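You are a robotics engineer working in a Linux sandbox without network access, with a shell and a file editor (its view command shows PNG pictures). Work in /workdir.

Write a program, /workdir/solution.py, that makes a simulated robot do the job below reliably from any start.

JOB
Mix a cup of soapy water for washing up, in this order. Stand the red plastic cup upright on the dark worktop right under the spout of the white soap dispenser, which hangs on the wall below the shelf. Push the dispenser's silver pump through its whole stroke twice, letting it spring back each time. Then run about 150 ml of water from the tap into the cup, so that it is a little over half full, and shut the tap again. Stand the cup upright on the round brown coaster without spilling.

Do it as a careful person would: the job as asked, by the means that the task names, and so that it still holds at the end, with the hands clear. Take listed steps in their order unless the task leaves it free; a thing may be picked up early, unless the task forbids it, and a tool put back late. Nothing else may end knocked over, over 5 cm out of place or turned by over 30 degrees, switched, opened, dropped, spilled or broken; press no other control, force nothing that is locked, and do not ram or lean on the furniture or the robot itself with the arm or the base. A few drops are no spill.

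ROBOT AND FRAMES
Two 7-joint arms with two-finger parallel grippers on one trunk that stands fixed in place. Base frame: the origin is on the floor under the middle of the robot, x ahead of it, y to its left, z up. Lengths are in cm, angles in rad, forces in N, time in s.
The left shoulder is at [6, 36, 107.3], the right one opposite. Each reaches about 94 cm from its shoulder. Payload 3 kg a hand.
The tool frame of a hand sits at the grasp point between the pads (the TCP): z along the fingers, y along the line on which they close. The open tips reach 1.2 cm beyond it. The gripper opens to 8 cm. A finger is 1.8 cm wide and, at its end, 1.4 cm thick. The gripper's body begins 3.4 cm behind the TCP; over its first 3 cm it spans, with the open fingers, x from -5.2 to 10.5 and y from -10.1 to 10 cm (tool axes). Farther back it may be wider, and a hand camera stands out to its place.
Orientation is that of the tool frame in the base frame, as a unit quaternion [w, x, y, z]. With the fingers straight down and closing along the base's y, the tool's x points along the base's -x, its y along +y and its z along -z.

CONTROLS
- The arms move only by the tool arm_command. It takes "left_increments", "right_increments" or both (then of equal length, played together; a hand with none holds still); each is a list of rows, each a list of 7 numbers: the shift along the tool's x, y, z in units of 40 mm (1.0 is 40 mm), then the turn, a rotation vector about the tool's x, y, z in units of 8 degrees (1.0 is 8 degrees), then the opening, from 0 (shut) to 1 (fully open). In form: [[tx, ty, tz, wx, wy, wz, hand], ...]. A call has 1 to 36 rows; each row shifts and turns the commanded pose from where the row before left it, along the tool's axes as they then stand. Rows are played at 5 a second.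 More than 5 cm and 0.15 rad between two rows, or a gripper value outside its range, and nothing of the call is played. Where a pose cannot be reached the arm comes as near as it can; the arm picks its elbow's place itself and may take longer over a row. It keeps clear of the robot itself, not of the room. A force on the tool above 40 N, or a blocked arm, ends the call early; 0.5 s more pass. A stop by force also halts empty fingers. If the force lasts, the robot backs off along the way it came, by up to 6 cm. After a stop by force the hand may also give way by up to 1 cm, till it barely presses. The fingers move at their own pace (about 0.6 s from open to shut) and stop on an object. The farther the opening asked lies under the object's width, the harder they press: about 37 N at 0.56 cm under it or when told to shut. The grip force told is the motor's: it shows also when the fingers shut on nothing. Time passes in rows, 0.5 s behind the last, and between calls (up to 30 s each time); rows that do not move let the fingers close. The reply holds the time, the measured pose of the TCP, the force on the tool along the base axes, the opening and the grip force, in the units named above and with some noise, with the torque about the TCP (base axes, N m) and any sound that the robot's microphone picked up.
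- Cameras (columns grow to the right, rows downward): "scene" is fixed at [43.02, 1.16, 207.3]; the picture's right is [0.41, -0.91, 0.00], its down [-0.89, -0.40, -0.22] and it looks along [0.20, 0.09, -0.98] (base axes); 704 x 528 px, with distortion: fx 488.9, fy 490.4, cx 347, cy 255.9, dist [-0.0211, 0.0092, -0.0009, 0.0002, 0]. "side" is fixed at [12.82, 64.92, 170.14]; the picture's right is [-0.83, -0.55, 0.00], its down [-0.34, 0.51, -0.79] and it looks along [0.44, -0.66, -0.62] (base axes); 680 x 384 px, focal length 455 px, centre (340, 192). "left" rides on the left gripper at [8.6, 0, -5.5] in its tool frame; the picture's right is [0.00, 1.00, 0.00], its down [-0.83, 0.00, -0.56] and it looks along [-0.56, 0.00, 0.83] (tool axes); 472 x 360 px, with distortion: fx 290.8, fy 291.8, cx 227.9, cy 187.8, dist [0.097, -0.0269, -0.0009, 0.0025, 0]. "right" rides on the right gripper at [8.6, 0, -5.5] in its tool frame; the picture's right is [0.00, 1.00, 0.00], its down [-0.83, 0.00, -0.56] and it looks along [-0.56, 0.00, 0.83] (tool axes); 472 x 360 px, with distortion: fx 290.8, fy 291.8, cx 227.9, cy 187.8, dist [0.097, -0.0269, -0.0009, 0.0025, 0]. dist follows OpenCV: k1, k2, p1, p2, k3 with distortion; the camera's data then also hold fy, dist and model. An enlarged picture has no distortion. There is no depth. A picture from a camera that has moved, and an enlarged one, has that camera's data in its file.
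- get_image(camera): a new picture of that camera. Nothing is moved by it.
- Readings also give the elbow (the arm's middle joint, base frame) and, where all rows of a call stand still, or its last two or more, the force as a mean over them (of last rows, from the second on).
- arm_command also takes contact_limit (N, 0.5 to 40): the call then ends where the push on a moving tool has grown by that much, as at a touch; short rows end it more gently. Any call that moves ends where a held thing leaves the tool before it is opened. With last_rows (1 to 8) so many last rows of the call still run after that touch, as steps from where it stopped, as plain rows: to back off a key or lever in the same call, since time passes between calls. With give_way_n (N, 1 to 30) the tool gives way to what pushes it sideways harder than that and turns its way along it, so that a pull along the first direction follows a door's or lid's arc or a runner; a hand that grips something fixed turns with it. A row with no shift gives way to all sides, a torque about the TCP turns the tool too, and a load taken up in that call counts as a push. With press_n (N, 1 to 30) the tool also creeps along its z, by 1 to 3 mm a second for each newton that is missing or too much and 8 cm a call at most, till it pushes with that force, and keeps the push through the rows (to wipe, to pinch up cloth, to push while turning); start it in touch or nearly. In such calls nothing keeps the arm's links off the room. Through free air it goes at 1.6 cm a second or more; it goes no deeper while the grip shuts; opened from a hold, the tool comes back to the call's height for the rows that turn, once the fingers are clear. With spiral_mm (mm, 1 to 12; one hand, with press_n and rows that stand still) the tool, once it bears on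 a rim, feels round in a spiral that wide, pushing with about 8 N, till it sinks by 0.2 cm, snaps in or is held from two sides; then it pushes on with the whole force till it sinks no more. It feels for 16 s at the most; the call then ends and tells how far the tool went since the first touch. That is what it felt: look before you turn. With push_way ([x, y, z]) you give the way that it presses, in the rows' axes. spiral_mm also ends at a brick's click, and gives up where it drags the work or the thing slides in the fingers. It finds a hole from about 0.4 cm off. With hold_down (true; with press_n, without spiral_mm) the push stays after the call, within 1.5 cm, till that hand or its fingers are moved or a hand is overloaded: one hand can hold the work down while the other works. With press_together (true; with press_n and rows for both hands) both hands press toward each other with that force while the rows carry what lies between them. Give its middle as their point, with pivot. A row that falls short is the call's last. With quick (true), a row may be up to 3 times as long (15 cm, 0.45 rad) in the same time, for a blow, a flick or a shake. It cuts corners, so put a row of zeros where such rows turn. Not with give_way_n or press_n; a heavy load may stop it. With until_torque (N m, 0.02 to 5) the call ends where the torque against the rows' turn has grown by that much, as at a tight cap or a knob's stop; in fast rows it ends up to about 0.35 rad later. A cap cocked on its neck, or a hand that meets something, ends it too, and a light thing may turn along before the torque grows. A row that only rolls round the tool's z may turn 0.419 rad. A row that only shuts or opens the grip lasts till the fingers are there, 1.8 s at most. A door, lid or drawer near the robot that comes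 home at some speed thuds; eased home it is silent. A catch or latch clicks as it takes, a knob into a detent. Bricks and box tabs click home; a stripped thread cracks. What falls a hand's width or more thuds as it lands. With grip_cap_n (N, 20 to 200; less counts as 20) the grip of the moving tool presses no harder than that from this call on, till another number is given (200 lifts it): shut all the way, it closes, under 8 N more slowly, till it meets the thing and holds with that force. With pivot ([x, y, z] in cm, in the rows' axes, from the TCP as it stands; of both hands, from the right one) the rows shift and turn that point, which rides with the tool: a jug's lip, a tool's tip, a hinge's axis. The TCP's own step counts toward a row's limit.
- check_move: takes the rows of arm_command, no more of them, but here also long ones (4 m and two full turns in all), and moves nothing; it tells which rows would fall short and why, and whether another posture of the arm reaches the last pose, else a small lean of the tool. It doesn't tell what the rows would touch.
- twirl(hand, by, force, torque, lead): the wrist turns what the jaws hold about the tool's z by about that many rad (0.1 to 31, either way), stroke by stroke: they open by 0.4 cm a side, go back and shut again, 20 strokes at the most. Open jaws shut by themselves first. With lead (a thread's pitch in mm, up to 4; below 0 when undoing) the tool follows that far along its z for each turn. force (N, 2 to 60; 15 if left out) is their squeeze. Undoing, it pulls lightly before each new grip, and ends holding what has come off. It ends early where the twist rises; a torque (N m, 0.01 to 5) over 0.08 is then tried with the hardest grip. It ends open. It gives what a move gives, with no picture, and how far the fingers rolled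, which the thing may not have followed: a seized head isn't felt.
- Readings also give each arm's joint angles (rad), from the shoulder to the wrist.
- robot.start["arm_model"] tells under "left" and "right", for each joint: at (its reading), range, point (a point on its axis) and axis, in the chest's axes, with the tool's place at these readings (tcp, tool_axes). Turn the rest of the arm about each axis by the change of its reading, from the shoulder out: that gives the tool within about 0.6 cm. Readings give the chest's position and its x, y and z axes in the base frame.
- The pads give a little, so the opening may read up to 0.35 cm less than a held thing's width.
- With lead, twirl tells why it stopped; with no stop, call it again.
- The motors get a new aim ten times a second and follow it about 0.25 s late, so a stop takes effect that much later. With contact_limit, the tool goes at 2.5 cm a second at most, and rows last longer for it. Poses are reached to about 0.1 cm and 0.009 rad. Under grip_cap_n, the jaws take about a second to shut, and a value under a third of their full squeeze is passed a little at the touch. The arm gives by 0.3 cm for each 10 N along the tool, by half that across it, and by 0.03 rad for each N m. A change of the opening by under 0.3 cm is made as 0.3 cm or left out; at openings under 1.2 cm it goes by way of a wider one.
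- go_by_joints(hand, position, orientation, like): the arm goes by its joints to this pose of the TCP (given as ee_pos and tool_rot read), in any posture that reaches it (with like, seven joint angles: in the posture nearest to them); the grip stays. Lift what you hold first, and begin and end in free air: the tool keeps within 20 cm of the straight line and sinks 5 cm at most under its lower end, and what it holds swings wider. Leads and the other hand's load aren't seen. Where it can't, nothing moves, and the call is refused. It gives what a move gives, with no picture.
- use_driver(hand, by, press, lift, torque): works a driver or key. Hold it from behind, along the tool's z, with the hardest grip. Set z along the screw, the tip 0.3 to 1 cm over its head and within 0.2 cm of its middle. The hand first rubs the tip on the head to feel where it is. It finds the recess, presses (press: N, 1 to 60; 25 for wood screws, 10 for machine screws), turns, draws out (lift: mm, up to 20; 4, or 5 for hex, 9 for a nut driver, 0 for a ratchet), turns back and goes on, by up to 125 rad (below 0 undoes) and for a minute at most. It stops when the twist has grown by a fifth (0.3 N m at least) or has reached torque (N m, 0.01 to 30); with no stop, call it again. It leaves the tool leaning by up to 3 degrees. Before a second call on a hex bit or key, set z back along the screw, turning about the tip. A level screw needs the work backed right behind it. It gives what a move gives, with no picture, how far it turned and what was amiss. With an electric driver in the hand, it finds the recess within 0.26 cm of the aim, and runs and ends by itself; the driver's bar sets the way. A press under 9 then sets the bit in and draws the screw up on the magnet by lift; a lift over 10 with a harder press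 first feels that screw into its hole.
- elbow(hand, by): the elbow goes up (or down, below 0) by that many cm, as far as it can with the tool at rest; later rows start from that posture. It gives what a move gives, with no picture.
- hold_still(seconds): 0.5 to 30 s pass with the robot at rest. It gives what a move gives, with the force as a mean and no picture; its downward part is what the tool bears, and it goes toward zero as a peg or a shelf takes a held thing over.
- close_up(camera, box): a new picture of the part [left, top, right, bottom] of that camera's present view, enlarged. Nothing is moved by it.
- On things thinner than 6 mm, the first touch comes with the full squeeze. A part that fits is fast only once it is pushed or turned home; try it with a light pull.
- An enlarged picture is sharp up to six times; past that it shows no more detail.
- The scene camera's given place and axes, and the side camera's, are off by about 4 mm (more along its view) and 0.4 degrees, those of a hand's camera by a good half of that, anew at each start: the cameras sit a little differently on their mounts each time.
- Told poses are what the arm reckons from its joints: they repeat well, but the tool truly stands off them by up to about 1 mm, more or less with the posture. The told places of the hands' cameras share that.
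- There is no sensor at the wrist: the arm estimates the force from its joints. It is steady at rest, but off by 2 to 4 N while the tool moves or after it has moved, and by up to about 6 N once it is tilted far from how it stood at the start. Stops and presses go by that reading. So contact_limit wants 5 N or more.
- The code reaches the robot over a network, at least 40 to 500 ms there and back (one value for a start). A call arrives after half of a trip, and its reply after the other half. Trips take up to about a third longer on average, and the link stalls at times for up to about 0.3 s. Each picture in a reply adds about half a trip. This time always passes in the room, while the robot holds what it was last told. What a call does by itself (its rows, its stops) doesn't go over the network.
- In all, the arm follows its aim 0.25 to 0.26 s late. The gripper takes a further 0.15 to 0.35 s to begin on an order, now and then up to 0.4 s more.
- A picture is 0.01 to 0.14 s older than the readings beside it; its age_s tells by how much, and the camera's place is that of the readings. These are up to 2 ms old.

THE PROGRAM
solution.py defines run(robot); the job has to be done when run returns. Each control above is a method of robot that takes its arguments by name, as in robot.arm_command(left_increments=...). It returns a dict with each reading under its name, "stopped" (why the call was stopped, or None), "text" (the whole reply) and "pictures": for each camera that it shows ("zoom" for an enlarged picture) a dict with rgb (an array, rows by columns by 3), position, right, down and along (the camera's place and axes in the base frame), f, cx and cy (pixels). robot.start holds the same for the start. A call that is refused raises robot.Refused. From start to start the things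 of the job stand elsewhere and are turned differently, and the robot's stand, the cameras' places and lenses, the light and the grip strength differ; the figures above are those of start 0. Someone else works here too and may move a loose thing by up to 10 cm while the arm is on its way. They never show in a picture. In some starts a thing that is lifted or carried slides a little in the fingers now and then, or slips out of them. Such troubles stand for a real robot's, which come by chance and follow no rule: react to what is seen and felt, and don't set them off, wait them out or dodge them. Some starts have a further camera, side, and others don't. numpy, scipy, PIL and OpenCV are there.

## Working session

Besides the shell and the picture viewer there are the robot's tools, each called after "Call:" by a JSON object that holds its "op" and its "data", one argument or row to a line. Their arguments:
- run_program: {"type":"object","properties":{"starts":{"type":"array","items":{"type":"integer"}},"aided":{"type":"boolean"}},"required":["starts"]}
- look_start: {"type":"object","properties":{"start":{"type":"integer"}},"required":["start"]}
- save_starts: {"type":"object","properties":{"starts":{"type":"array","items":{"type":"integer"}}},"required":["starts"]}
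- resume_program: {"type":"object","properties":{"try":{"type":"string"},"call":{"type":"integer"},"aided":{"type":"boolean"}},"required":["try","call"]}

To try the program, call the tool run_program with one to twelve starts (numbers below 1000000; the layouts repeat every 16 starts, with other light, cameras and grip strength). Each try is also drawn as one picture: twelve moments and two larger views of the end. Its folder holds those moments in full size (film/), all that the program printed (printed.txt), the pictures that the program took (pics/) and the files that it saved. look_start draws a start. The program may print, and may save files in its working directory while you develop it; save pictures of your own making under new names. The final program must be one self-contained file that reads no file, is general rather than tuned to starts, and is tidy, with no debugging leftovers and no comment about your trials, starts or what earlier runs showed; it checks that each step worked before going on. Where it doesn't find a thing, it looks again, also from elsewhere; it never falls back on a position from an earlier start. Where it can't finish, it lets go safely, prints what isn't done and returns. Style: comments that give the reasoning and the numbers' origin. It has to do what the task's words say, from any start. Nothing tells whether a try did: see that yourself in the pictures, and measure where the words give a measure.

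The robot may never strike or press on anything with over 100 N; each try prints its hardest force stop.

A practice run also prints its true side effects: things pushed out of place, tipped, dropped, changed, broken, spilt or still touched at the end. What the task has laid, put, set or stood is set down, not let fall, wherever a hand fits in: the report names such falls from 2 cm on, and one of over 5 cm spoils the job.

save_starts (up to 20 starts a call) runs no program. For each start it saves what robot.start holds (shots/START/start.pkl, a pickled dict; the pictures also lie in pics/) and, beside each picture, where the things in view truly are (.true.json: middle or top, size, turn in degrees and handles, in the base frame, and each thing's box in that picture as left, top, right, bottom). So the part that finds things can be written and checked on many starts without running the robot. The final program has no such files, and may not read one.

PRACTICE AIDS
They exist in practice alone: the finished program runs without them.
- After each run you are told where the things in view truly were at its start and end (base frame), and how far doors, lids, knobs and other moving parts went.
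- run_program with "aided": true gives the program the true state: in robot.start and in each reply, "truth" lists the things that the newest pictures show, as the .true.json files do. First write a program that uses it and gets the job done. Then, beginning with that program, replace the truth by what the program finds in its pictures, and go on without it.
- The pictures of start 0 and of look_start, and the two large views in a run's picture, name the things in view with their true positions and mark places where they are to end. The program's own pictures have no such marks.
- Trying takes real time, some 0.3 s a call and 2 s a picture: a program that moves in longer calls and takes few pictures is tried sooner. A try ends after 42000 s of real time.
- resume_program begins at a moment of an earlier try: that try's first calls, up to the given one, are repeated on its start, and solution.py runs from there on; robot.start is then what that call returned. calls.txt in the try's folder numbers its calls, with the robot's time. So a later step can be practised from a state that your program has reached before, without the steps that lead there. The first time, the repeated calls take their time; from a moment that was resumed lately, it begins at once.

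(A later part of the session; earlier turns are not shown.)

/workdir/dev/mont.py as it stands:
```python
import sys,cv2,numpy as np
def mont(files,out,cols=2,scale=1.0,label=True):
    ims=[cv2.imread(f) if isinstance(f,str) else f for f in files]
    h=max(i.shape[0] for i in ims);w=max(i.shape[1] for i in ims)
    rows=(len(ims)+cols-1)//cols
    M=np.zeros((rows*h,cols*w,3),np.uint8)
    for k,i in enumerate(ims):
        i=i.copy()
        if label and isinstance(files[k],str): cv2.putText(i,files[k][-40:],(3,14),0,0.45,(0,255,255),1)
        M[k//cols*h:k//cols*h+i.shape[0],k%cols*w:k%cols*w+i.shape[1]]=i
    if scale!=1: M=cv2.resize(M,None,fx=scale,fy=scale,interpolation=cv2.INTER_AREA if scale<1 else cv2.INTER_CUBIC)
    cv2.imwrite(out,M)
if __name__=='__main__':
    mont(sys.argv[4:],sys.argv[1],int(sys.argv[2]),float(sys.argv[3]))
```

```bash
cd /workdir; md5sum solution.py; ls runs | tail -20; ls runs/029_start127 runs/029_start127/pics; cat runs/029_start127/printed.txt; cat runs/029_start127/calls.txt | cut -c1-200
```

```text
790c182d075cd29b8a5bef807e875c30  solution.py
027_start107
027_start108
027_start109
027_start110
027_start111
027_start112
027_start113
028_start102
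029_start114
029_start115
029_start116
029_start117
029_start118
029_start119
029_start120
029_start121
029_start122
029_start125
029_start127
029_start134
runs/029_start127:
calls.txt
film
film.png
pics
printed.txt
solution.py

runs/029_start127/pics:
000_left.json
000_left.png
000_right.json
000_right.png
000_scene.json
000_scene.png
000_side.json
000_side.png
004_right.json
004_right.png
006_right.json
006_right.png
008_left.json
008_left.png
011_left.json
011_left.png
013_left.json
013_left.png
019_left.json
019_left.png
028_left.json
028_left.png
030_left.json
030_left.png
035_left.json
035_left.png
039_left.json
039_left.png
041_left.json
041_left.png
044_left.json
044_left.png
046_left.json
046_left.png
052_left.json
052_left.png
055_left.json
055_left.png
059_left.json
059_left.png
063_left.json
063_left.png
067_left.json
067_left.png
070_left.json
070_left.png
080_left.json
080_left.png
081_right.json
081_right.png
086_right.json
086_right.png
107_left.json
107_left.png
110_left.json
110_left.png
114_left.json
114_left.png
115_right.json
115_right.png
120_right.json
120_right.png
138_left.json
138_left.png
141_left.json
141_left.png
146_left.json
146_left.png
151_left.json
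151_left.png
154_left.json
154_left.png
156_left.json
156_left.png
158_left.json
158_left.png
163_left.json
163_left.png
166_left.json
166_left.png
169_left.json
169_left.png
172_left.json
172_left.png
176_left.json
176_left.png
179_left.json
179_left.png
183_left.json
183_left.png
187_left.json
187_left.png
190_left.json
190_left.png
194_right.json
194_right.png
196_right.json
196_right.png
249_left.json
249_left.png
251_right.json
251_right.png
256_right.json
256_right.png
258_right.json
258_right.png
286_left.json
286_left.png
289_right.json
289_right.png
294_left.json
294_left.png
297_left.json
297_left.png
300_left.json
300_left.png
303_left.json
303_left.png
306_left.json
306_left.png
310_left.json
310_left.png
313_left.json
313_left.png
315_left.json
315_left.png
322_left.json
322_left.png
The last look shows 214 ml.
The cup of soapy water stands on the coaster.
1 3.1 s arm_command
2 5.9 s arm_command
3 6.0 s get_image
4 7.9 s arm_command
5 8.0 s get_image
6 10.3 s arm_command
7 10.4 s get_image
8 12.5 s arm_command
9 12.6 s get_image
10 14.2 s arm_command
11 14.4 s get_image
12 15.2 s arm_command
13 17.4 s arm_command
14 19.2 s go_by_joints
15 20.0 s arm_command
16 20.1 s get_image
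17 20.3 s check_move
18 20.4 s check_move
19 20.6 s check_move
20 20.7 s check_move
21 21.5 s arm_command
22 23.9 s arm_command
23 25.9 s elbow
24 26.0 s get_image
25 27.7 s arm_command
26 27.8 s get_image
27 28.0 s check_move
28 29.4 s arm_command
29 31.2 s arm_command
30 31.3 s get_image
31 31.6 s check_move
32 32.4 s arm_command
33 33.4 s arm_command
34 33.5 s get_image
35 35.2 s arm_command
36 35.3 s get_image
37 36.6 s arm_command
38 36.7 s get_image
39 38.7 s arm_command
40 38.8 s get_image
41 40.4 s arm_command
42 40.5 s check_move
43 40.7 s check_move
44 41.9 s arm_command
45 42.0 s get_image
46 42.2 s check_move
47 44.8 s arm_command
48 44.9 s get_image
49 45.2 s check_move
50 47.8 s arm_command
51 47.9 s get_image
52 48.2 s check_move
53 50.8 s arm_command
54 51.6 s arm_command
55 51.7 s get_image
56 51.9 s check_move
57 54.5 s arm_command
58 54.6 s get_image
59 54.9 s check_move
60 57.5 s arm_command
61 57.6 s get_image
62 58.6 s arm_command
63 58.7 s check_move
64 64.3 s arm_command
65 65.5 s arm_command
66 67.7 s arm_command
67 69.1 s arm_command
68 71.5 s arm_command
69 71.7 s get_image
70 71.9 s get_image
71 74.2 s arm_command
72 77.4 s arm_command
73 79.4 s arm_command
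74 79.5 s get_image
75 81.4 s arm_command
76 82.4 s arm_command
77 83.2 s arm_command
78 85.5 s arm_command
79 87.7 s arm_command
80 89.9 s arm_command
81 92.1 s arm_command
82 94.3 s arm_command
83 96.5 s arm_command
84 98.7 s arm_command
85 100.9 s arm_command
86 103.2 s arm_command
87 105.8 s arm_command
88 107.2 s arm_command
89 109.1 s arm_command
90 109.2 s get_image
91 110.9 s arm_command
92 111.8 s arm_command
93 111.9 s get_image
94 113.6 s arm_command
95 116.0 s arm_command
96 116.1 s get_image
97 116.3 s get_image
98 118.6 s arm_command
99 121.6 s arm_command
100 123.6 s arm_command
101 123.7 s get_image
102 125.6 s arm_command
103 126.5 s arm_command
104 128.7 s arm_command
105 130.9 s arm_command
106 133.1 s arm_command
107 135.3 s arm_command
108 137.5 s arm_command
109 139.7 s arm_command
110 141.9 s arm_command
111 144.1 s arm_command
112 146.3 s arm_command
113 149.0 s arm_command
114 150.4 s arm_command
115 152.3 s arm_command
116 152.4 s get_image
117 154.9 s arm_command
118 155.0 s get_image
119 155.9 s arm_command
120 158.1 s arm_command
121 159.8 s go_by_joints
122 160.6 s arm_command
123 160.7 s get_image
124 160.9 s check_move
125 161.7 s arm_command
126 164.9 s arm_command
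127 165.1 s get_image
128 166.7 s arm_command
129 167.6 s arm_command
130 167.7 s get_image
131 169.0 s arm_command
132 169.1 s get_image
133 171.4 s arm_command
134 171.5 s get_image
135 173.0 s arm_command
136 173.2 s check_move
137 174.4 s arm_command
138 174.5 s get_image
139 174.7 s check_move
140 177.3 s arm_command
141 177.4 s get_image
142 177.7 s check_move
143 180.3 s arm_command
144 180.4 s get_image
145 180.6 s check_move
146 183.2 s arm_command
147 183.3 s get_image
148 183.6 s check_move
149 186.0 s arm_command
150 186.1 s get_image
151 186.4 s check_move
152 188.8 s arm_command
153 188.9 s get_image
154 189.2 s check_move
155 191.6 s arm_command
156 192.4 s arm_command
157 192.5 s get_image
158 192.8 s check_move
159 195.4 s arm_command
160 195.5 s get_image
161 195.8 s check_move
162 198.4 s arm_command
163 198.5 s get_image
164 199.4 s arm_command
165 201.4 s arm_command
166 203.7 s arm_command
167 203.8 s get_image
168 205.1 s arm_command
169 205.2 s get_image
170 206.6 s arm_command
171 208.8 s arm_command
172 210.1 s arm_command
173 211.3 s arm_command
174 212.7 s hold_still
175 214.1 s hold_still
176 215.5 s hold_still
177 216.9 s hold_still
178 218.3 s hold_still
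179 219.1 s arm_command
180 220.6 s hold_still
181 222.0 s hold_still
182 223.4 s hold_still
183 224.8 s hold_still
184 226.2 s hold_still
185 227.6 s hold_still
186 229.0 s hold_still
187 230.4 s hold_still
188 231.8 s hold_still
189 233.2 s hold_still
190 234.7 s hold_still
191 236.1 s hold_still
192 237.5 s hold_still
193 238.7 s arm_command
194 239.5 s arm_command
195 241.7 s arm_command
196 243.9 s arm_command
197 246.2 s arm_command
198 248.4 s arm_command
199 250.6 s arm_command
200 252.8 s arm_command
201 255.0 s arm_command
202 257.5 s arm_command
203 258.9 s hold_still
204 260.3 s hold_still
205 261.7 s hold_still
206 263.1 s hold_still
207 264.5 s hold_still
208 265.9 s hold_still
209 267.4 s hold_still
210 268.8 s hold_still
211 269.6 s arm_command
212 271.8 s arm_command
213 272.6 s arm_command
214 275.6 s arm_command
215 276.4 s arm_command
216 276.5 s get_image
217 279.6 s arm_command
218 279.8 s get_image
219 282.0 s arm_command
220 284.1 s arm_command
221 286.4 s arm_command
222 286.5 s get_image
223 287.8 s arm_command
224 287.9 s get_image
225 288.7 s arm_command
226 291.1 s arm_command
227 292.3 s arm_command
228 293.5 s arm_command
229 298.3 s arm_command
230 299.1 s arm_command
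231 299.9 s arm_command
232 302.1 s arm_command
233 304.3 s arm_command
234 306.5 s arm_command
235 308.7 s arm_command
236 310.9 s arm_command
237 313.2 s arm_command
238 315.2 s arm_command
239 316.6 s hold_still
240 318.0 s hold_still
241 319.4 s hold_still
242 320.9 s hold_still
243 322.3 s hold_still
244 323.7 s hold_still
245 325.1 s hold_still
246 326.5 s hold_still
247 328.1 s arm_command
248 330.3 s arm_command
249 333.4 s arm_command
250 333.6 s get_image
251 335.9 s arm_command
252 336.0 s get_image
253 338.3 s arm_command
254 338.4 s check_move
255 338.5 s check_move
256 341.1 s arm_command
257 341.2 s get_image
258 341.5 s check_move
259 344.1 s arm_command
260 344.2 s get_image
261 344.5 s check_move
262 347.0 s arm_command
263 347.1 s get_image
264 347.4 s check_move
265 349.8 s arm_command
266 349.9 s get_image
267 350.1 s check_move
268 352.5 s arm_command
269 352.6 s get_image
270 352.9 s check_move
271 355.3 s arm_command
272 355.4 s get_image
273 355.6 s check_move
274 358.1 s arm_command
275 358.2 s get_image
276 359.1 s arm_command
277 359.2 s get_image
278 359.4 s check_move
279 363.5 s arm_command
280 364.7 s arm_command
281 366.9 s arm_command
282 368.4 s arm_command
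283 371.2 s arm_command
284 371.3 s get_image
285 373.4 s arm_command
```

```bash
cd /workdir; cat src/40_job.py
```

```text
# ---------------------------------------------------------------- the job

class BadHold(NotDone):
    """The cup needs a fresh grip: it has slid or left the fingers, or the arm has wound up to its limits."""


class Job:
    def __init__(self, robot):
        self.robot, self.readings = robot, dict(robot.start)
        self.left, self.right = (Arm(robot, side, self.readings) for side in ("left", "right"))
        self.home_joints = self.left.read("joint angles")
        self.kitchen = self.nozzle = self.button = self.spot = self.cup = self.coaster = None
        self.lever_sightings, self.sponge = [], []
        self.stand = None           # where the cup has been put for the soap
        self.handle = None          # the right hand's pose on the shut tap, while it is at the lever
        self.holding, self.secure, self.heading = False, False, 0.0
        self.slide = np.zeros(4)    # how far the held cup is shifted (x, y, z) and tilted from its proper seat

    def pose(self, x, y, z, heading, pitch):
        return self.kitchen.base([x, y, z]), hand_axes(self.kitchen.yaw + heading, pitch)

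    def aloft(self, place):
        """A place nearby where the left hand is over the cup and the rack, and before the dispenser."""
        x, y, z = self.kitchen.local(place)
        return self.kitchen.base([min(x, -13), y, max(z, ALOFT)])

    def travel(self, place, axes):
        self.left.move((self.aloft(self.left.place), self.left.axes), rough=True)
        self.left.keep_elbow_up()
        self.left.move((self.aloft(place), axes), (place, axes), rough=True)
        self.left.keep_elbow_up()

    # ------------------------------------------------------------ looking round

    def fixed_views(self):
        for camera in ("scene", "side"):
            if camera in self.robot.start["pictures"]:
                yield View(self.robot.get_image(camera=camera)["pictures"][camera])

    def find_kitchen(self):
        self.kitchen = find_sink([View(self.robot.start["pictures"][side]) for side in ("left", "right")])
        for step in ([5, -8, 3], [-5, 12, 0]):
            if self.kitchen is None:
                for arm in (self.left, self.right):
                    arm.move((arm.place + step, arm.axes))
                self.kitchen = find_sink([self.left.look(), self.right.look()]) or find_sink(list(self.fixed_views()))
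        if self.kitchen is None:
            raise NotDone("the sink is not to be seen")

    def calibrated_look(self, arm, x, y, z, heading):
        """Face the wall, correct the hand camera's place by its pads, and give the picture."""
        for rise in (0, 5, 10):
            arm.move(self.pose(x, y, z + rise, heading, 51))
            view = arm.look()
            shift = camera_shift(view)
            if shift is not None:
                arm.shift, view.eye = shift, view.eye + shift @ view.axes
                return view
        raise NotDone(f"the {arm.side} camera does not show the fingers")

    def sight_tube(self, view, tube):
        """A line of sight to the middle of a part of the tap, in a list that is empty if it isn't seen."""
        low, high = self.kitchen.base(tube[:2])
        aside = find_tube(view, low, high, tube[2], reach=1 + tube[2])
        return [] if aside is None else [(view.eye, (low + high) / 2 + aside)]

    def find_tap(self):
        self.right.move(self.pose(-36, -8, 136, 0, 55))
        views = [self.calibrated_look(self.right, -32, -8, 118, 10)]
        for viewpoint in (WATCH, (-33, -15, 119, 30, 50), (-26, -25, 117, 50, 48)):
            self.right.move(self.pose(*viewpoint))
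            views.append(self.right.look())
            sightings = [s for view in views for s in self.sight_tube(view, NOZZLE)]
            self.lever_sightings = [s for view in views for s in self.sight_tube(view, LEVER)]
            if len(sightings) > 1 and len(self.lever_sightings) > 1:
                self.nozzle = crossing(sightings)[0]
                return
        raise NotDone("the tap is not to be seen")

    def locate_button(self, near):
        """The pump's face, from two pictures 12 cm apart."""
        x, y, z = self.kitchen.local(near)
        for back in (11, 14, 9):
            sightings = []
            for aside in (6, -6):
                self.left.move(self.pose(x - back, y + aside, z + 2, 0, PITCH))
                view = self.left.look()
                sightings.append((view.eye, find_button(view, self.kitchen, near)))
            if all(point is not None for _, point in sightings):
                button, miss = crossing(sightings)
                if miss < 0.25 and np.linalg.norm(button - near) < 2:
                    return button
        raise NotDone("the pump is not to be seen")

    def find_dispenser(self):
        label = find_label(self.calibrated_look(self.left, -30, LANE_Y, 128, 0), self.kitchen)
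        for aside in (-8, 8):
            if label is None:
                self.left.move(self.pose(-22, LANE_Y + aside, 130, 0, PITCH))
                label = find_label(self.left.look(), self.kitchen)
        if label is None:
            raise NotDone("the soap dispenser is not to be seen")
        self.button = self.locate_button(label + self.kitchen.axes @ BUTTON_FROM_LABEL)
        self.spot = np.append((self.button - SOAP_AHEAD * level(self.kitchen.yaw))[:2], WORKTOP)

    def floor(self, place):
        """The height of what a cup at this place stands on."""
        return WORKTOP + COASTER[1][0] * (apart(place, self.coaster) < COASTER[1][1])

    def survey(self):
        """Find the cup, the coaster and the sponge from above, with the left hand empty."""
        self.left.move((self.aloft(self.left.place), self.left.axes), rough=True)
        cup = coaster = None
        for x, y, pitch in ((-41, LANE_Y, 106), (-30, LANE_Y + 6, 92), (-41, LANE_Y - 8, 120)):
            # Rows let the arm's posture wander; high up here there is room to bring it back.
            self.left.move(self.pose(-33, y, 132, 15, 70), rough=True)
            self.left.swing(*self.pose(x, y, 132, 0, pitch), self.home_joints)
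            view = self.left.look()
            if cup is None:
                cup = find_cup(view, self.kitchen)
                self.sponge = [view.on_plane(pixel, (WORKTOP + SPONGE_HEIGHT) * UP, UP)
                               for patch in outlines(green_mask(view), 200) for pixel in patch[::8]]
            if coaster is None:
                coaster = find_coaster(view, self.kitchen)
            if cup is not None and coaster is not None:
                self.cup, self.coaster = cup, coaster
                trace('survey', self.cup, self.coaster, len(self.sponge))  #DEV
                return
        raise NotDone("no upright cup is to be seen" if cup is None else "the coaster is not to be seen")

    def look_down_at_cup(self):
        """Place the cup afresh from above and behind, and the coaster too if it shows; gives the picture."""
        for _ in range(2):
            x, y, _ = self.kitchen.local(self.cup)
            place, axes = self.pose(np.clip(x - 8, -46, -13), y, 119, 0, 92)
            self.travel(place - max(apart(place, SHOULDER) - STRETCH, 0) * level(self.kitchen.yaw), axes)
            view = self.left.look()
            coaster = find_coaster(view, self.kitchen)
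            if coaster is not None:
                self.coaster = coaster
            cup = find_cup(view, self.kitchen, self.floor(self.cup))
            trace('down at', cup, coaster)  #DEV
            if cup is not None:
                self.cup = cup
                return view
            self.survey()
        raise NotDone("the cup is not to be seen from close by")

    def look_round(self):
        self.find_kitchen()
        self.find_tap()
        self.find_dispenser()
        trace('kitchen', self.kitchen.origin, self.kitchen.yaw, 'nozzle', self.nozzle, 'button', self.button)  #DEV
        self.survey()

    # ------------------------------------------------------------ handling the cup

    def by_cup(self, foot, heading, back=0.0):
        """The left hand's pose with the cup upright at foot, or that far behind it and a little higher."""
        frame = turn(UP, self.kitchen.yaw + heading) @ turn([0, 1, 0], -self.slide[3])
        axes = frame @ hand_axes(0, PITCH)
        grip = foot + GRIP_HEIGHT * UP - frame @ self.slide[:3]
        return grip - GRIP_AHEAD * axes[:, 2] - back * frame[:, 0] + 0.6 * max(back - 3, 0) * UP, axes

    def heading_for(self, foot):
        """The heading within reach that best keeps the hand's 20 cm wide body off the rack and the wall."""
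        x, y, _ = self.kitchen.local(foot)

        def merit(heading):         # the body's ends are balls of 2.5 cm, 4.7 cm behind the cup and 7.8 cm aside
            ends = np.array([[-4.7, 7.8, 0], [-4.7, -7.8, 0]]) @ turn(UP, heading).T + [x, y, 0]
            return min(RACK_Y - ends[0, 1] - 2.5, WALL_X - ends[1, 0] - 2.5, 2.5) - 0.01 * abs(heading - 10)

        for heading in sorted(range(0, 100, 10), key=merit, reverse=True):
            # An empty hand has to get in from above, a full one out again; both with 0.5 cm of depth to spare.
            place, axes = self.by_cup(foot, heading, back=9)
            way_in = [(self.aloft(place), axes), (place, axes), self.by_cup(foot - 0.5 * UP, heading)]
            if self.left.reaches(*(way_in[::-1] if self.holding else way_in)):
                return heading
        raise (BadHold if self.holding else NotDone)(f"the left hand does not reach {foot.round()}")

    def face_cup(self):
        """Bring the open hand up to the cup in three stages, with a look at each, as it may have been moved."""
        for _ in range(5):
            self.heading = self.heading_for(self.cup)
            place = self.by_cup(self.cup, self.heading, back=9)[0]
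            self.travel(np.append(place[:2], ALOFT), hand_axes(self.kitchen.yaw + self.heading, 62))
            for back in (9, 5.5, None):
                seen = find_cup(self.left.look(), self.kitchen, self.floor(self.cup))
                trace('face', self.heading, self.left.place, seen)  #DEV
                if seen is None:
                    self.survey()
                    break
                self.cup, moved = seen, apart(seen, self.cup)
                if moved > 1.5:
                    break
                if back is None:
                    return
                self.left.move(self.by_cup(self.cup, self.heading, back), speed=10)
        raise NotDone("the cup does not stay where it is seen")

    def cup_in_fingers(self):
        view = self.left.look()
        place, axes = self.left.pose()
        return held_cup(view, place + GRIP_AHEAD * axes[:, 2], axes @ hand_axes(0, PITCH).T)

    def take_cup(self):
        for _ in range(4):
            self.face_cup()
            if not self.left.play([self.by_cup(self.cup, self.heading, back) for back in (3, 0)], speed=5):
                seat = self.cup_in_fingers()
                trace('between', seat)  #DEV
                if seat is not None and np.abs(seat[:2]).max() < 1.0:
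                    self.left.jaws(SNUG, grip_cap_n=20)         # the softest grip, for a thin wall
                    self.holding = self.secure = self.gripping()
                    trace('grip', self.left.read("finger_gap"), self.left.read("finger_force"))  #DEV
                    if self.holding:
                        return
            self.let_go()
        raise NotDone("the cup could not be gripped")

    def gripping(self):
        """Whether the fingers press on something. They may still be closing, so a no is read twice."""
        if self.left.read("finger_force") < 3:
            self.left.jaws(SNUG)
        return bool(self.left.read("finger_force") >= 3)

    def check_hold(self):
        if not self.gripping():
            raise BadHold("the cup slipped out of the fingers")

    def check_seat(self):
        if not self.secure:
            raise BadHold("the cup slid in the fingers")

    def measure_slide(self):
        """See how the cup sits in the fingers now, so that the next pose makes up for it.

        The pads reach 2.7 cm down from the rim and 0.9 cm past the cup's middle. Once a good part
        of that is used up, the grip would not stand another slide.
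        """
        seat = self.cup_in_fingers()
        if seat is None or np.abs(seat[:3]).max() > 0.6 or abs(seat[3]) > 4.5: trace('slide', seat)  #DEV
        self.secure = seat is not None and abs(seat[0]) < 0.6 and seat[2] > -0.6 and abs(seat[3]) < 9
        if seat is not None:
            self.slide = seat * (np.abs(seat) > [0.2, 0.2, 0.3, 3])     # less than this is the fit's own error

    def held_foot(self):
        return self.left.pose()[0] - self.by_cup(np.zeros(3), self.heading)[0]

    def carry(self, *feet, speed=CARRY):
        try:
            self.left.move(*[self.by_cup(foot, self.heading) for foot in feet], speed=speed, spin=20)
        except Stopped as stop:
            if "left the tool" in str(stop) or "does not reach" in str(stop):
                raise BadHold(str(stop)) from stop
            raise
        self.check_hold()

    def meets_sponge(self, a, b):
        """Whether the cup would come too near the sponge between a and b: nearer than at either end."""
        gaps = [min((apart(point, edge) for edge in self.sponge), default=np.inf) for point in np.linspace(a, b, 30)]
        return min(gaps) < min(CUP[1][1] + 1, gaps[0] - 0.2, gaps[-1] - 0.2) or min(gaps) < CUP[0][1]

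    def route(self, goal, heading):
        """The corners (x, y, heading) of the held cup's way to goal."""
        def corner(x, y, turned):
            return np.append(self.kitchen.base([x, y, 0])[:2], turned)

        (x0, y0, _), (x1, y1, _) = self.kitchen.local([self.held_foot(), goal])
        route = [corner(x0, y0, self.heading), corner(x1, y1, heading)]
        if min(y0, y1) < SINK_WIDTH / 2 - 8 < max(y0, y1):
            route[1:1] = [corner(*bend) for bend in (TO_TAP if y0 > y1 else TO_TAP[::-1])]
        # The sponge lies at the rack's side of the strip, so the way round it is along the sink's side.
        if self.meets_sponge(*route[:2]):
            route.insert(1, corner(x0, LANE_Y - 2, (route[0][2] + route[1][2]) / 2))
        if self.meets_sponge(*route[-2:]):
            route.insert(-1, corner(x1, LANE_Y - 2, (route[-2][2] + route[-1][2]) / 2))
        return route

    def carry_to(self, goal, heading, any_seat=False):
        """Carry the cup low, so that it cannot fall far, till it hangs over goal; look at it every 7 cm."""
        route = self.route(goal, heading)
        for a, b in zip(route, route[1:]):
            height = WORKTOP + (SPONGE_HEIGHT + 1.2 if self.meets_sponge(a, b) else HOVER)
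            if height > 93: trace('plan OVER SPONGE', a, b)  #DEV
            points = np.linspace(a, b, 2 + int(apart(a, b) / 7))
            for point in points if height > self.held_foot()[2] + 0.5 else points[1:]:
                if not any_seat:
                    self.check_seat()
< truncated lines 290-325 >
... edge in self.sponge)]        # room for the open fingers
        for _ in range(4):
            if self.gripping():
                try:
                    # A move that was cut short has left its turn unfinished.
                    self.heading = np.degrees(np.arctan2(*self.left.axes[1::-1, 2])) - self.kitchen.yaw
                    self.measure_slide()
                    foot = self.held_foot()
                    landed = foot[2] < WORKTOP + 0.35 and self.kitchen.local(foot)[1] > SINK_WIDTH / 2 + CUP[0][1]
                    if not landed:
                        nearest = min(free, key=lambda place: apart(place, foot))
                        free = [place for place in free if apart(place, nearest) > 5] or free   # for another try
                        self.carry_to(nearest, self.heading_for(nearest), any_seat=True)
                    self.touch_down()
                    break
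                except BadHold:
                    continue
        self.let_go()

    def with_cup(self, action):
        """Do something with the cup in hand; if the hold goes bad, put it down, find it and take it again."""
        for _ in range(6):
            if not self.holding:
                self.take_cup()
            try:
                return action()
            except BadHold as trouble:
                print(f"Taking a fresh grip: {trouble}.")
                self.put_aside()
                self.survey()
        raise NotDone("no grip on the cup lasts")

    # ------------------------------------------------------------ soap

    def plan_room(self):
        """Where the cup is to stand, and how the coaster has to be pushed for that, if at all.

        The cup must be on the worktop itself. Its mouth is 7 cm wide, so it may stand a little off
        the spout's line if that spares the coaster a long way. The coaster stays off the sink's rim,
        the rack and the wall, and so does the cup that pushes it.
        """
        spot, coaster = self.kitchen.local([self.spot, self.coaster])

        def fits(place, radius):
            return place[0] < WALL_X - radius and SINK_WIDTH / 2 + radius < place[1] < RACK_Y - radius

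        plans = []
        for length in np.arange(0, 9, 0.1):
            for way in map(level, range(0, 360, 5) if length else [0]):
                end = coaster + length * way
                aside = max(TOUCHING + 0.4 - apart(end, spot), 0)
                if aside <= 1.3 and (not length or fits(end, 5.1) and fits(coaster - (TOUCHING + 1) * way, 3.3)):
                    stand = self.kitchen.base(spot + aside * (spot - end) / apart(end, spot))
                    plans.append((max(length - 3.5, 0) + 0.1 * length + aside ** 2 / 2, stand, length * way))
        if not plans:
            raise NotDone("the coaster cannot be pushed from under the dispenser")
        _, stand, push = min(plans, key=lambda plan: plan[0])
        return stand, self.kitchen.axes @ push

    def push_coaster(self, push):
        """Nudge the coaster along with the cup's foot; it is too wide and too flat for the fingers."""
        way = push / np.linalg.norm(push)
        start, end = self.coaster - (TOUCHING + 1) * way, self.coaster + push - TOUCHING * way
        self.carry_to(start, self.heading_for(start))
        self.touch_down()
        skim = (self.held_foot()[2] + 0.15 - WORKTOP) * UP
        self.carry(start + UP, speed=2)
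        self.carry(start + skim, end + skim, end - 0.5 * way + skim, speed=2)
        self.coaster = self.coaster + push

    def put_under_spout(self):
        self.stand, push = self.plan_room()
        trace('plan', self.stand - self.spot, push)  #DEV
        if np.linalg.norm(push) > 0.25:
            self.push_coaster(push)
        self.carry_to(self.stand, self.heading_for(self.stand))
        self.touch_down()
        self.let_go()

    def stand_under_spout(self):
        for _ in range(4):
            if self.stand is not None:
                self.look_down_at_cup()
                if apart(self.cup, self.stand) < 0.8 and apart(self.cup, self.coaster) > TOUCHING - 0.2:
                    return
            self.with_cup(self.put_under_spout)
        raise NotDone("the cup does not stand under the dispenser")

    def pump(self):
        """One whole stroke with the shut fingertips; none if the cup has gone meanwhile. Gives the count."""
        ahead, axes = level(self.kitchen.yaw), hand_axes(self.kitchen.yaw, PITCH)
        touch = self.button - 1.5 * ahead + 0.3 * UP        # at this pitch the tips lead the TCP by 1.5 cm
        before = find_cup(self.right.look(), self.kitchen)
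        self.left.move((touch - 7 * ahead, axes))
        self.left.jaws(0)
        self.left.move((touch - 0.6 * ahead, axes), speed=5)
        now = find_cup(self.right.look(), self.kitchen)
        trace('watch', before, now)  #DEV
        waiting = before is None or now is not None and apart(now, before) < 2.5
        through = waiting and self.left.press_home(touch + STROKE * ahead, ahead, axes, doubt=0.45)
        self.left.move((touch - 4 * ahead, axes), speed=3)
        self.left.jaws(8)
        if waiting and not through:
            raise NotDone("the pump did not go through its stroke")
        if (self.locate_button(self.button) - self.button) @ ahead > 0.7 * STROKE:
            raise NotDone("the pump did not spring back")
        return int(through)

    def add_soap(self):
        strokes = 0
        for _ in range(5):
            self.stand_under_spout()
            strokes += self.pump()
            if strokes == 2:
                return
        raise NotDone("the cup does not stay under the dispenser")

    # ------------------------------------------------------------ water

    def grip_lever(self):
        """Take the lever from the right front, where the wrist keeps off the spout, which swivels at a touch."""
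        def handle():
            off = crossing(self.lever_sightings)[0] - self.kitchen.base(LEVER[:2]).mean(axis=0)
            return self.kitchen.base(HANDLE) + off

        axes = hand_axes(self.kitchen.yaw + 40, 22)
        self.right.move(self.pose(*BESIDE_TAP))
        for back in (8, 5, 6.5):
            self.right.move((handle() - back * axes[:, 2], axes), speed=8)
            close = self.sight_tube(self.right.look(), LEVER)
            self.lever_sightings += 4 * close           # from a third of the range it counts for more
            if close and back < 8:
                break
        else:
            raise NotDone("the tap's lever is not to be seen")
        self.right.jaws(LEVER_GAP)
        self.right.move((handle() - 0.3 * axes[:, 2], axes), speed=3)
        gap = self.right.jaws(0, grip_cap_n=30)
        self.handle = self.right.pose()
        trace('lever', handle(), gap, self.right.force())  #DEV
        if abs(gap - 2 * LEVER[2]) > 0.5:
            self.leave_lever()
            raise NotDone("the tap's lever is not in the fingers")

    def open_tap(self, degrees):
        place, axes = self.handle
        swing = turn(-self.kitchen.axes[:, 1], degrees)
        if self.right.play([(place + LEVER_ARM * (swing @ UP - UP), swing @ axes)], speed=1.5, spin=10):
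            raise NotDone("the tap's lever does not move")

    def shut_tap(self):
        """Press the lever home and open the fingers there, since any way back would open it again."""
        (place, axes), ahead = self.handle, level(self.kitchen.yaw)
        if self.right.opening:
            self.right.jaws(0)
        for _ in range(3):          # again if the force guard has drawn the hand back
            self.right.press_home(place, ahead, axes, doubt=0.15)
            if (place - self.right.pose()[0]) @ ahead < 0.06:
                break
        self.right.jaws(LEVER_GAP)

    def leave_lever(self):
        (place, axes), self.handle = self.handle, None
        self.right.jaws(LEVER_GAP)
        self.right.move((place - 7 * axes[:, 2], axes), speed=5)
        self.right.move(self.pose(*BESIDE_TAP), self.pose(*WATCH))

    def weigh(self):
        """The time, and the left hand's load in ml. Only differences with both arms at rest mean anything."""
        self.readings.update(self.robot.hold_still(seconds=0.8))
        self.check_hold()
        return self.readings["clock"] - 0.4, -self.left.read("mean force")[2] * ML_PER_NEWTON

    def run_water(self, amount):
        """Run a thin stream and add it up by its weight. Gives the lever's angle and the seconds of full flow.

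        Every move shifts the force reading by up to 60 ml, so the flow is measured at rest and
        bridged over the moves. It is about 5 ml/s at 4 degrees; a stiff lever lags and needs more.
        """
        volume, flow, since = 0.0, 0.0, self.readings["clock"]
        for degrees in range(4, 14):
            self.open_tap(degrees)
            loads = [self.weigh() for _ in range(5)]
            before, flow = flow, rate(loads)
            volume += (before + flow) / 2 * (loads[0][0] - since)
            trace('open', degrees, round(flow, 2), round(volume), self.right.pose()[0] - self.handle[0], self.right.force())  #DEV
            if flow > 2.5:
                break
            volume, since = volume + flow * (loads[-1][0] - loads[0][0]), loads[-1][0]
        else:
            raise NotDone("no water arrives in the cup")
        while volume + flow * (loads[-1][0] - loads[0][0] + SHUTTING) < amount:
            loads.append(self.weigh())
            flow = rate(loads)
            if rate(loads[-6:]) < 1:
                raise NotDone("the water has stopped arriving in the cup")
        trace('full', round(flow, 2), round(volume + flow * (loads[-1][0] - loads[0][0] + SHUTTING)))  #DEV
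        return degrees, volume / flow + loads[-1][0] - loads[0][0] + SHUTTING

    def stop_water(self):
        for _ in range(3):
            self.shut_tap()
            drip = rate([self.weigh() for _ in range(8)])
            trace('drip', round(drip, 2))  #DEV
            if drip < 1.0:          # the reading itself drifts by up to 0.8 ml/s
                self.leave_lever()
                return
        raise NotDone("the tap still runs")

    def gauge(self):
        """The ml in the held cup as the right hand's camera sees them, or None."""
        self.measure_slide()
        for viewpoint in OVER_CUP:
            self.right.move(self.pose(*viewpoint))
            seen = water_in_cup(self.right.look(), self.held_foot())
            trace('gauge', seen, LAST)  #DEV
            if seen is not None:
                break
        self.right.move(self.pose(*WATCH))
        return seen

    def hold_under_tap(self):
        # The stream falls 1.3 cm beyond the cup's middle, well clear of the gripper behind it.
        self.carry_to(self.nozzle - 1.3 * level(self.kitchen.yaw + TAP_HEADING), TAP_HEADING)
        self.check_seat()

    def add_water(self):
        """Fill short by weight, which is only good to about 25 ml, then top up by the waterline."""
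        self.survey()
        self.with_cup(self.hold_under_tap)
        self.grip_lever()
        volume, flow = WATER - 30, None
        degrees, seconds = self.run_water(volume)
        for _ in range(5):
            self.stop_water()
            seen = self.gauge()
            if seen is not None and abs(seen - volume) < 45:    # further off, that edge is not the waterline
                volume = seen
            if volume > WATER - 4:                              # the shortest run of the tap gives about 8 ml
                return
            flow = flow or volume / seconds
            self.grip_lever()
            self.open_tap(degrees)
            time.sleep(max((WATER + 4 - volume) / flow - SHUTTING, 0))
            trace('top', round(flow, 2), round((WATER - volume) / flow, 1))  #DEV
            volume = WATER
        raise NotDone("the water does not rise in the cup")

    # ------------------------------------------------------------ onto the coaster

    def put_on_coaster(self):
        """Hang the cup over the coaster and lower it only once the coaster shows on both sides of it."""
        last = self.coaster
        # If it has been moved, it may now be under the camera or hidden behind the cup.
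        detours = [self.kitchen.base([np.clip(self.kitchen.local(last)[0] + step, -50, 0), LANE_Y, WORKTOP])
                   for step in (-8, 8, 0)]
        for _ in range(7):
            self.carry_to(self.coaster, self.heading_for(self.coaster))
            seen = coaster_past_cup(self.left.look(), self.coaster)
            trace('hover', self.heading, self.coaster, seen, LAST)  #DEV
            if seen is not None and apart(seen, self.coaster) < 1.0:
                self.touch_down()
                self.let_go()
                return
            if seen is None and self.coaster is last:
                seen = next((c for c in (find_coaster(view, self.kitchen) for view in self.fixed_views())
                             if c is not None), None)
            if seen is None and not detours:
                break
            self.coaster = detours.pop(0) if seen is None else seen
        raise NotDone("the coaster is not to be seen")

    def serve(self):
        dev_serve(self)  #DEV
        for _ in range(3):
            self.with_cup(self.put_on_coaster)
            view = self.look_down_at_cup()
            if apart(self.cup, self.coaster) < 1.3:     # the foot is wholly on it up to 2.1 cm
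                break
        else:
            raise NotDone("the cup does not stand in the middle of the coaster")
        self.left.move(self.pose(-30, LANE_Y, 132, 0, 90), rough=True)
        seen = water_in_cup(view, self.cup)
        trace('level', seen, LAST)  #DEV
        print("No waterline shows in the last look." if seen is None else f"The last look shows {seen:.0f} ml.")

    def let_go_safely(self):
        """Shut the tap if it is in hand, and put the cup down on a free part of the worktop if it is."""
        steps = [] if self.handle is None else [self.shut_tap, self.leave_lever]
        if self.holding:
            steps.append(self.put_aside)
        for step in steps:
            try:
                step()
            except (NotDone, self.robot.Refused) as trouble:
                print(f"While letting go: {trouble}.")


def rate(loads):
    """How fast the load grows, in ml/s."""
    return np.polyfit(*np.transpose(loads), 1)[0]


def run(robot):
    job = Job(robot)
    steps = [("finding the things", job.look_round), ("two strokes of soap into the cup", job.add_soap),
             ("150 ml of water into the cup", job.add_water), ("the cup onto the coaster", job.serve)]
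    for number, (_, step) in enumerate(steps):
        try:
            step()
        except (NotDone, robot.Refused) as trouble:
            print(f"Stopped: {trouble}. Not done: {', '.join(name for name, _ in steps[number:])}.")
            job.let_go_safely()
            return
    print("The cup of soapy water stands on the coaster.")
```

```bash
cd /workdir; python3 -c "
from PIL import Image
ims=[Image.open(f'runs/029_start127/pics/{n}.png').resize((708,540),Image.LANCZOS) for n in ['251_right','289_right','286_left','322_left']]
W=Image.new('RGB',(1416,1080))
for i,m in enumerate(ims): W.paste(m,((i%2)*708,(i//2)*540))
W.save('/tmp/g127.png')
"; grep -n "def water_in_cup" -A75 src/20_vision.py; cat dev/V.py
```

```text
325:def water_in_cup(view, foot):
326-    """The ml in the standing cup, from where its red far wall meets the grey surface, or None."""
327-    r, g, b = view.colours(0.8)
328-    heights = np.arange(0.2, 12, 0.05)
329-    radii = CUP[0][1] - CUP_WALL + (CUP[1][1] - CUP[0][1]) * heights / CUP[1][0]
330-    away = np.degrees(np.arctan2(*(foot - view.eye)[1::-1]))
331-    wall = np.array([foot + radii[:, None] * level(away + a) + heights[:, None] * UP for a in range(-30, 31, 5)])
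332-    rise = gaussian_filter1d(view.sample(np.log(2 * r / (g + b)), wall).mean(axis=0), 3, order=1)
333-    # The far rim, where the red ends again, takes out an error in the cup's range.
334-    rim = heights[np.argmin(np.where(heights > 8.5, rise, 0))]
335-    hidden = CUP[1][0] - 6.3 * (view.eye[2] - foot[2] - CUP[1][0]) / max(apart(view.eye, foot) - CUP[1][1], 1)
336-    rise = np.where((heights > hidden) & (heights < rim - 0.7), rise, 0)
337-    global LAST; LAST = rise.max(), heights[np.argmax(rise)], rim, hidden  #DEV
338-    if rise.max() < 0.012:
339-        return None
340-    return 0.05 * np.pi * np.sum(radii[heights < heights[np.argmax(rise)] + CUP[1][0] - rim] ** 2)
341-
342-
343-def coaster_past_cup(view, near):
344-    """The coaster within 11 cm of near, from the little that shows of it beside the held cup, or None."""
345-    cell, radius = 0.1, COASTER[1][1]
346-    steps = np.arange(-160, 161) * cell
347-    grid = level_grid(near[0] + steps, near[1] + steps, WORKTOP + 0.3)      # its outline shows half way up its edge
348-    clear = 1 - cv2.dilate(red_mask(view, close_by=True), np.ones((9, 9), np.uint8))
349-    votes = view.sample(clear * (2.0 * cork_mask(view) - 1), grid)      # for cork, against bare worktop
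350-    disc = (np.hypot(steps[110:-110], steps[110:-110, None]) < radius).astype(np.float32)
351-    _, score, _, (j, i) = cv2.minMaxLoc(cv2.matchTemplate(votes, disc, cv2.TM_CCORR))
352-    global LAST; LAST = score * cell ** 2  #DEV
353-    return np.append(grid[i + 50, j + 50, :2], WORKTOP) if score * cell ** 2 > 2.0 else None
354-
355-
import glob as _g
from cam import load,start,true
from mont import mont
for _f in sorted(_g.glob('/workdir/src/[12]*.py')): exec(open(_f).read())
np.set_printoptions(suppress=True,precision=2,linewidth=170)
def korigin(s):
    T=true(s%16)
    if 'tap spout' in T: return np.array(T['tap spout']['pivot'][:2]+[0.])
    return np.array(T['spot under the soap dispenser']['top'][:2]+[0.])+[4.8,-38,0]
import pickle as _p, os as _o
def shots(run,side='left'):
    """(n, view, truth, tcp, R, gap) for each picture of a logged run"""
    L=_p.load(open(run+'/log.pkl','rb')); fs=sorted(f for f in _g.glob(run+f'/pics/*_{side}.png') if '/000_' not in f); out=[]; sh=None; i=0
    for n,name,k,r in L:
        if side+'_ee_pos' in r: p=np.array(r[side+'_ee_pos']); R=Rotation.from_quat(np.roll(r[side+'_tool_rot'],-1)).as_matrix(); gap=r[side+'_finger_gap']
        if name=='get_image' and k['camera']==side:
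            pic=load(fs[i]); i+=1
            if sh is None: sh=camera_shift(View(pic))
            out.append((n,View(pic,sh),{t['name']:t for t in r.get('truth',[])},p,R,gap))
    return out
def bgr(v): return v.rgb[:,:,::-1].astype(np.uint8).copy()
```

View /tmp/g127.png

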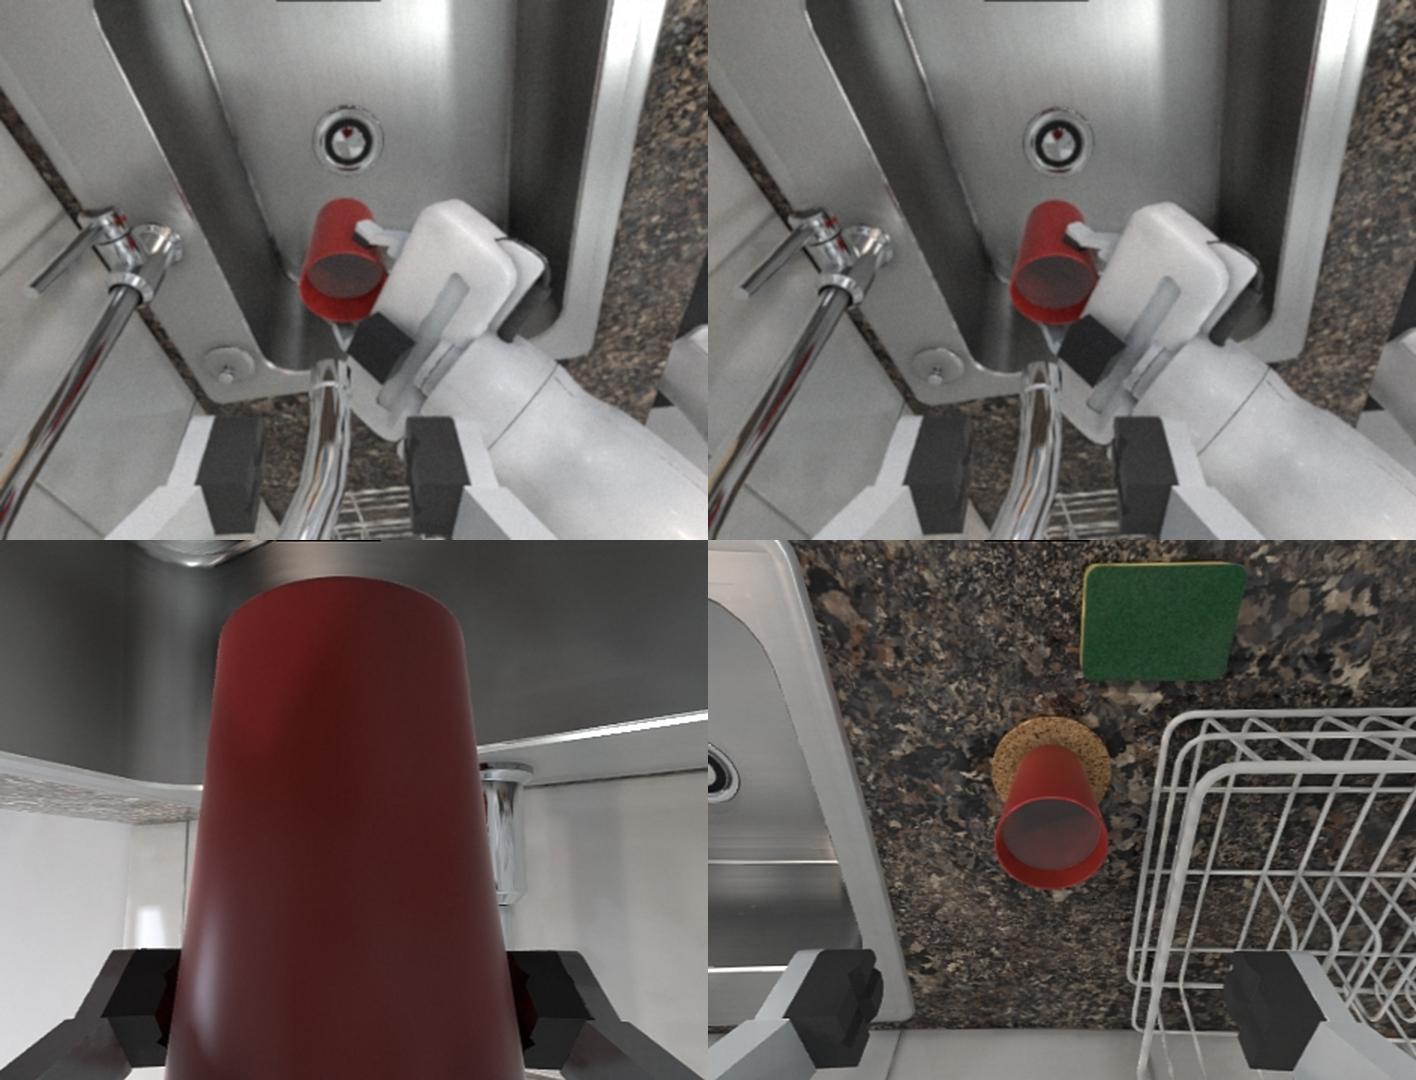

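```bash
cd /workdir; md5sum solution.py; cat src/10_head.py; cat dev/build.sh; cat dev/flow.py; ls dev
```

```text
790c182d075cd29b8a5bef807e875c30  solution.py
"""Mix a cup of soapy water: two strokes of soap, 150 ml from the tap, then onto the coaster.

The left hand carries the cup and works the pump; the right hand keeps watch and works the tap.
Everything is placed from the pictures. Lengths are in cm, forces in N, named angles in degrees.
"""
import time

import cv2
import numpy as np
from scipy.ndimage import gaussian_filter1d
from scipy.optimize import least_squares
from scipy.spatial.transform import Rotation

UP = np.array([0.0, 0.0, 1.0])

# Sizes of the things, measured in the cameras' pictures. Round things are (height, radius) rings.
WORKTOP = 91.0
CUP = ((0.0, 2.83), (10.0, 3.6))
CUP_WALL = 0.25                             # with it the cup holds 273 ml, so 150 ml is a little over half
COASTER = ((0.0, 5.0), (0.6, 5.0))
TOUCHING = COASTER[0][1] + CUP[0][1]        # between their middles, side by side
SINK_DEPTH, SINK_WIDTH, SPONGE_HEIGHT = 50.8, 54.0, 3.2

# The kitchen frame has its origin under the tap, x toward the wall and y to the left. The fittings'
# places in it tell where to look for them; the hands go by what the cameras then find there.
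SINK_BACK = 4.7                             # the tap stands on the sink's middle line, this far from its back
WALL_X, RACK_Y, LABEL_X = 6.4, 51.5, -2.0
LANE_Y = 37.0                               # middle of the strip of worktop between the sink and the rack
NOZZLE = ((-19.0, 0.0, 112.0), (-19.0, 0.0, 116.0), 1.2)       # chrome tubes: lower end, upper end, radius
LEVER = ((0.0, -6.25, 99.5), (0.0, -6.55, 106.0), 0.55)
HANDLE, LEVER_ARM = (0.0, -6.5, 104.8), 8.6                    # where the lever is held, and how far over its pivot
BUTTON_FROM_LABEL, BUTTON_RADIUS, STROKE = (-2.0, 0.0, -6.7), 1.3, 1.1
SOAP_AHEAD = 0.8                            # the dispenser's spout ends this far before the pump's face

# The cup is held from the side near its rim, so that it hangs upright and its mouth stays open to
# the tap. At this pitch the hand's camera clears the worktop and the wrist clears both spouts.
PITCH, GRIP_HEIGHT, GRIP_AHEAD = 42.0, 7.9, 0.8
HOVER = 1.5                                 # the carried cup's foot over the worktop: clear of coaster and sink rim
SNUG = 6.6                                  # 0.5 cm under the cup's width: shut further, the jaws could flick it away
CARRY = 3.5                                 # cm/s: slow enough for a cup that slips to land upright
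ALOFT = 113.0                               # from this height of the TCP on, the hand passes over cup and rack
SHOULDER, STRETCH = (6.0, 36.0), 68.0       # looking down from aloft, the left arm is straight 73 cm from its shoulder

# The cup's way to the tap (x, y, heading) passes before the plug on the sink's rim. By the arm model the wrist
# winds up to its limit if the hand points along the arm, so these headings stay 15 to 40 degrees left of that.
TO_TAP, TAP_HEADING = ((-24, 32, 15), (-24, 14, -5)), -30.0

# Poses of the right hand (x, y, z, heading, pitch): in sight of tap and dispenser, on its way to
# the lever, and looking into the cup under the tap.
WATCH, BESIDE_TAP = (-30, -22, 118, 44, 48), (-13, -20.5, 111, 40, 35)
OVER_CUP = ((-22, -12, 125, 78, 86), (-26, -15, 125, 68, 80))
LEVER_GAP = 3.2                             # opened wider, a finger would meet the tap's riser

WATER, ML_PER_NEWTON = 150.0, 1000 / 9.81
SHUTTING = 1.3                              # what runs while the lever is being moved, in seconds of full flow


class NotDone(Exception):
    """A step could not be carried out."""


cd /workdir
if [ "$1" = final ]; then cat src/[1-9]*.py | grep -v '#DEV' > solution.py; else cat src/[1-9]*.py dev/log.py > solution.py; fi
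python3 -m py_compile solution.py && python3 -m pyflakes solution.py 2>/dev/null; wc -l solution.py
import sys,pickle,numpy as np
np.set_printoptions(suppress=True,precision=1,linewidth=200)
for run in sys.argv[1:]:
    L=pickle.load(open(run+'/log.pkl','rb')); out=[]; t0=None; prev=None
    for n,name,k,r in L:
        for t in r.get('truth',[]):
            if t['name']=='tap lever' and 'clock' in r:
                if t['now']>0.15 and t0 is None: t0=prev; x0=px
                prev=r['clock']; px=r['right_ee_pos'][0]
                if t0 and (name!='hold_still' or t['now']!=out[-1][1] or L[n][1]!='hold_still') and t['now']>0.3: out.append((round(r['clock']-t0,1),t['now'],round((x0-px)/8.6*57.3,1)))
    print(run,*out)
V.py
brief.sh
build.sh
cam.py
coll.py
cup.py
flow.py
kin.py
level.py
lib0.py
lim.py
loads.py
log.py
m1.jpg
man.py
man2.py
mont.py
pads.py
post.py
pr.sh
pump.py
sum.sh
t1.py
t2.py
t3.py
t4.py
t5.py
tab.py
tail.py
```

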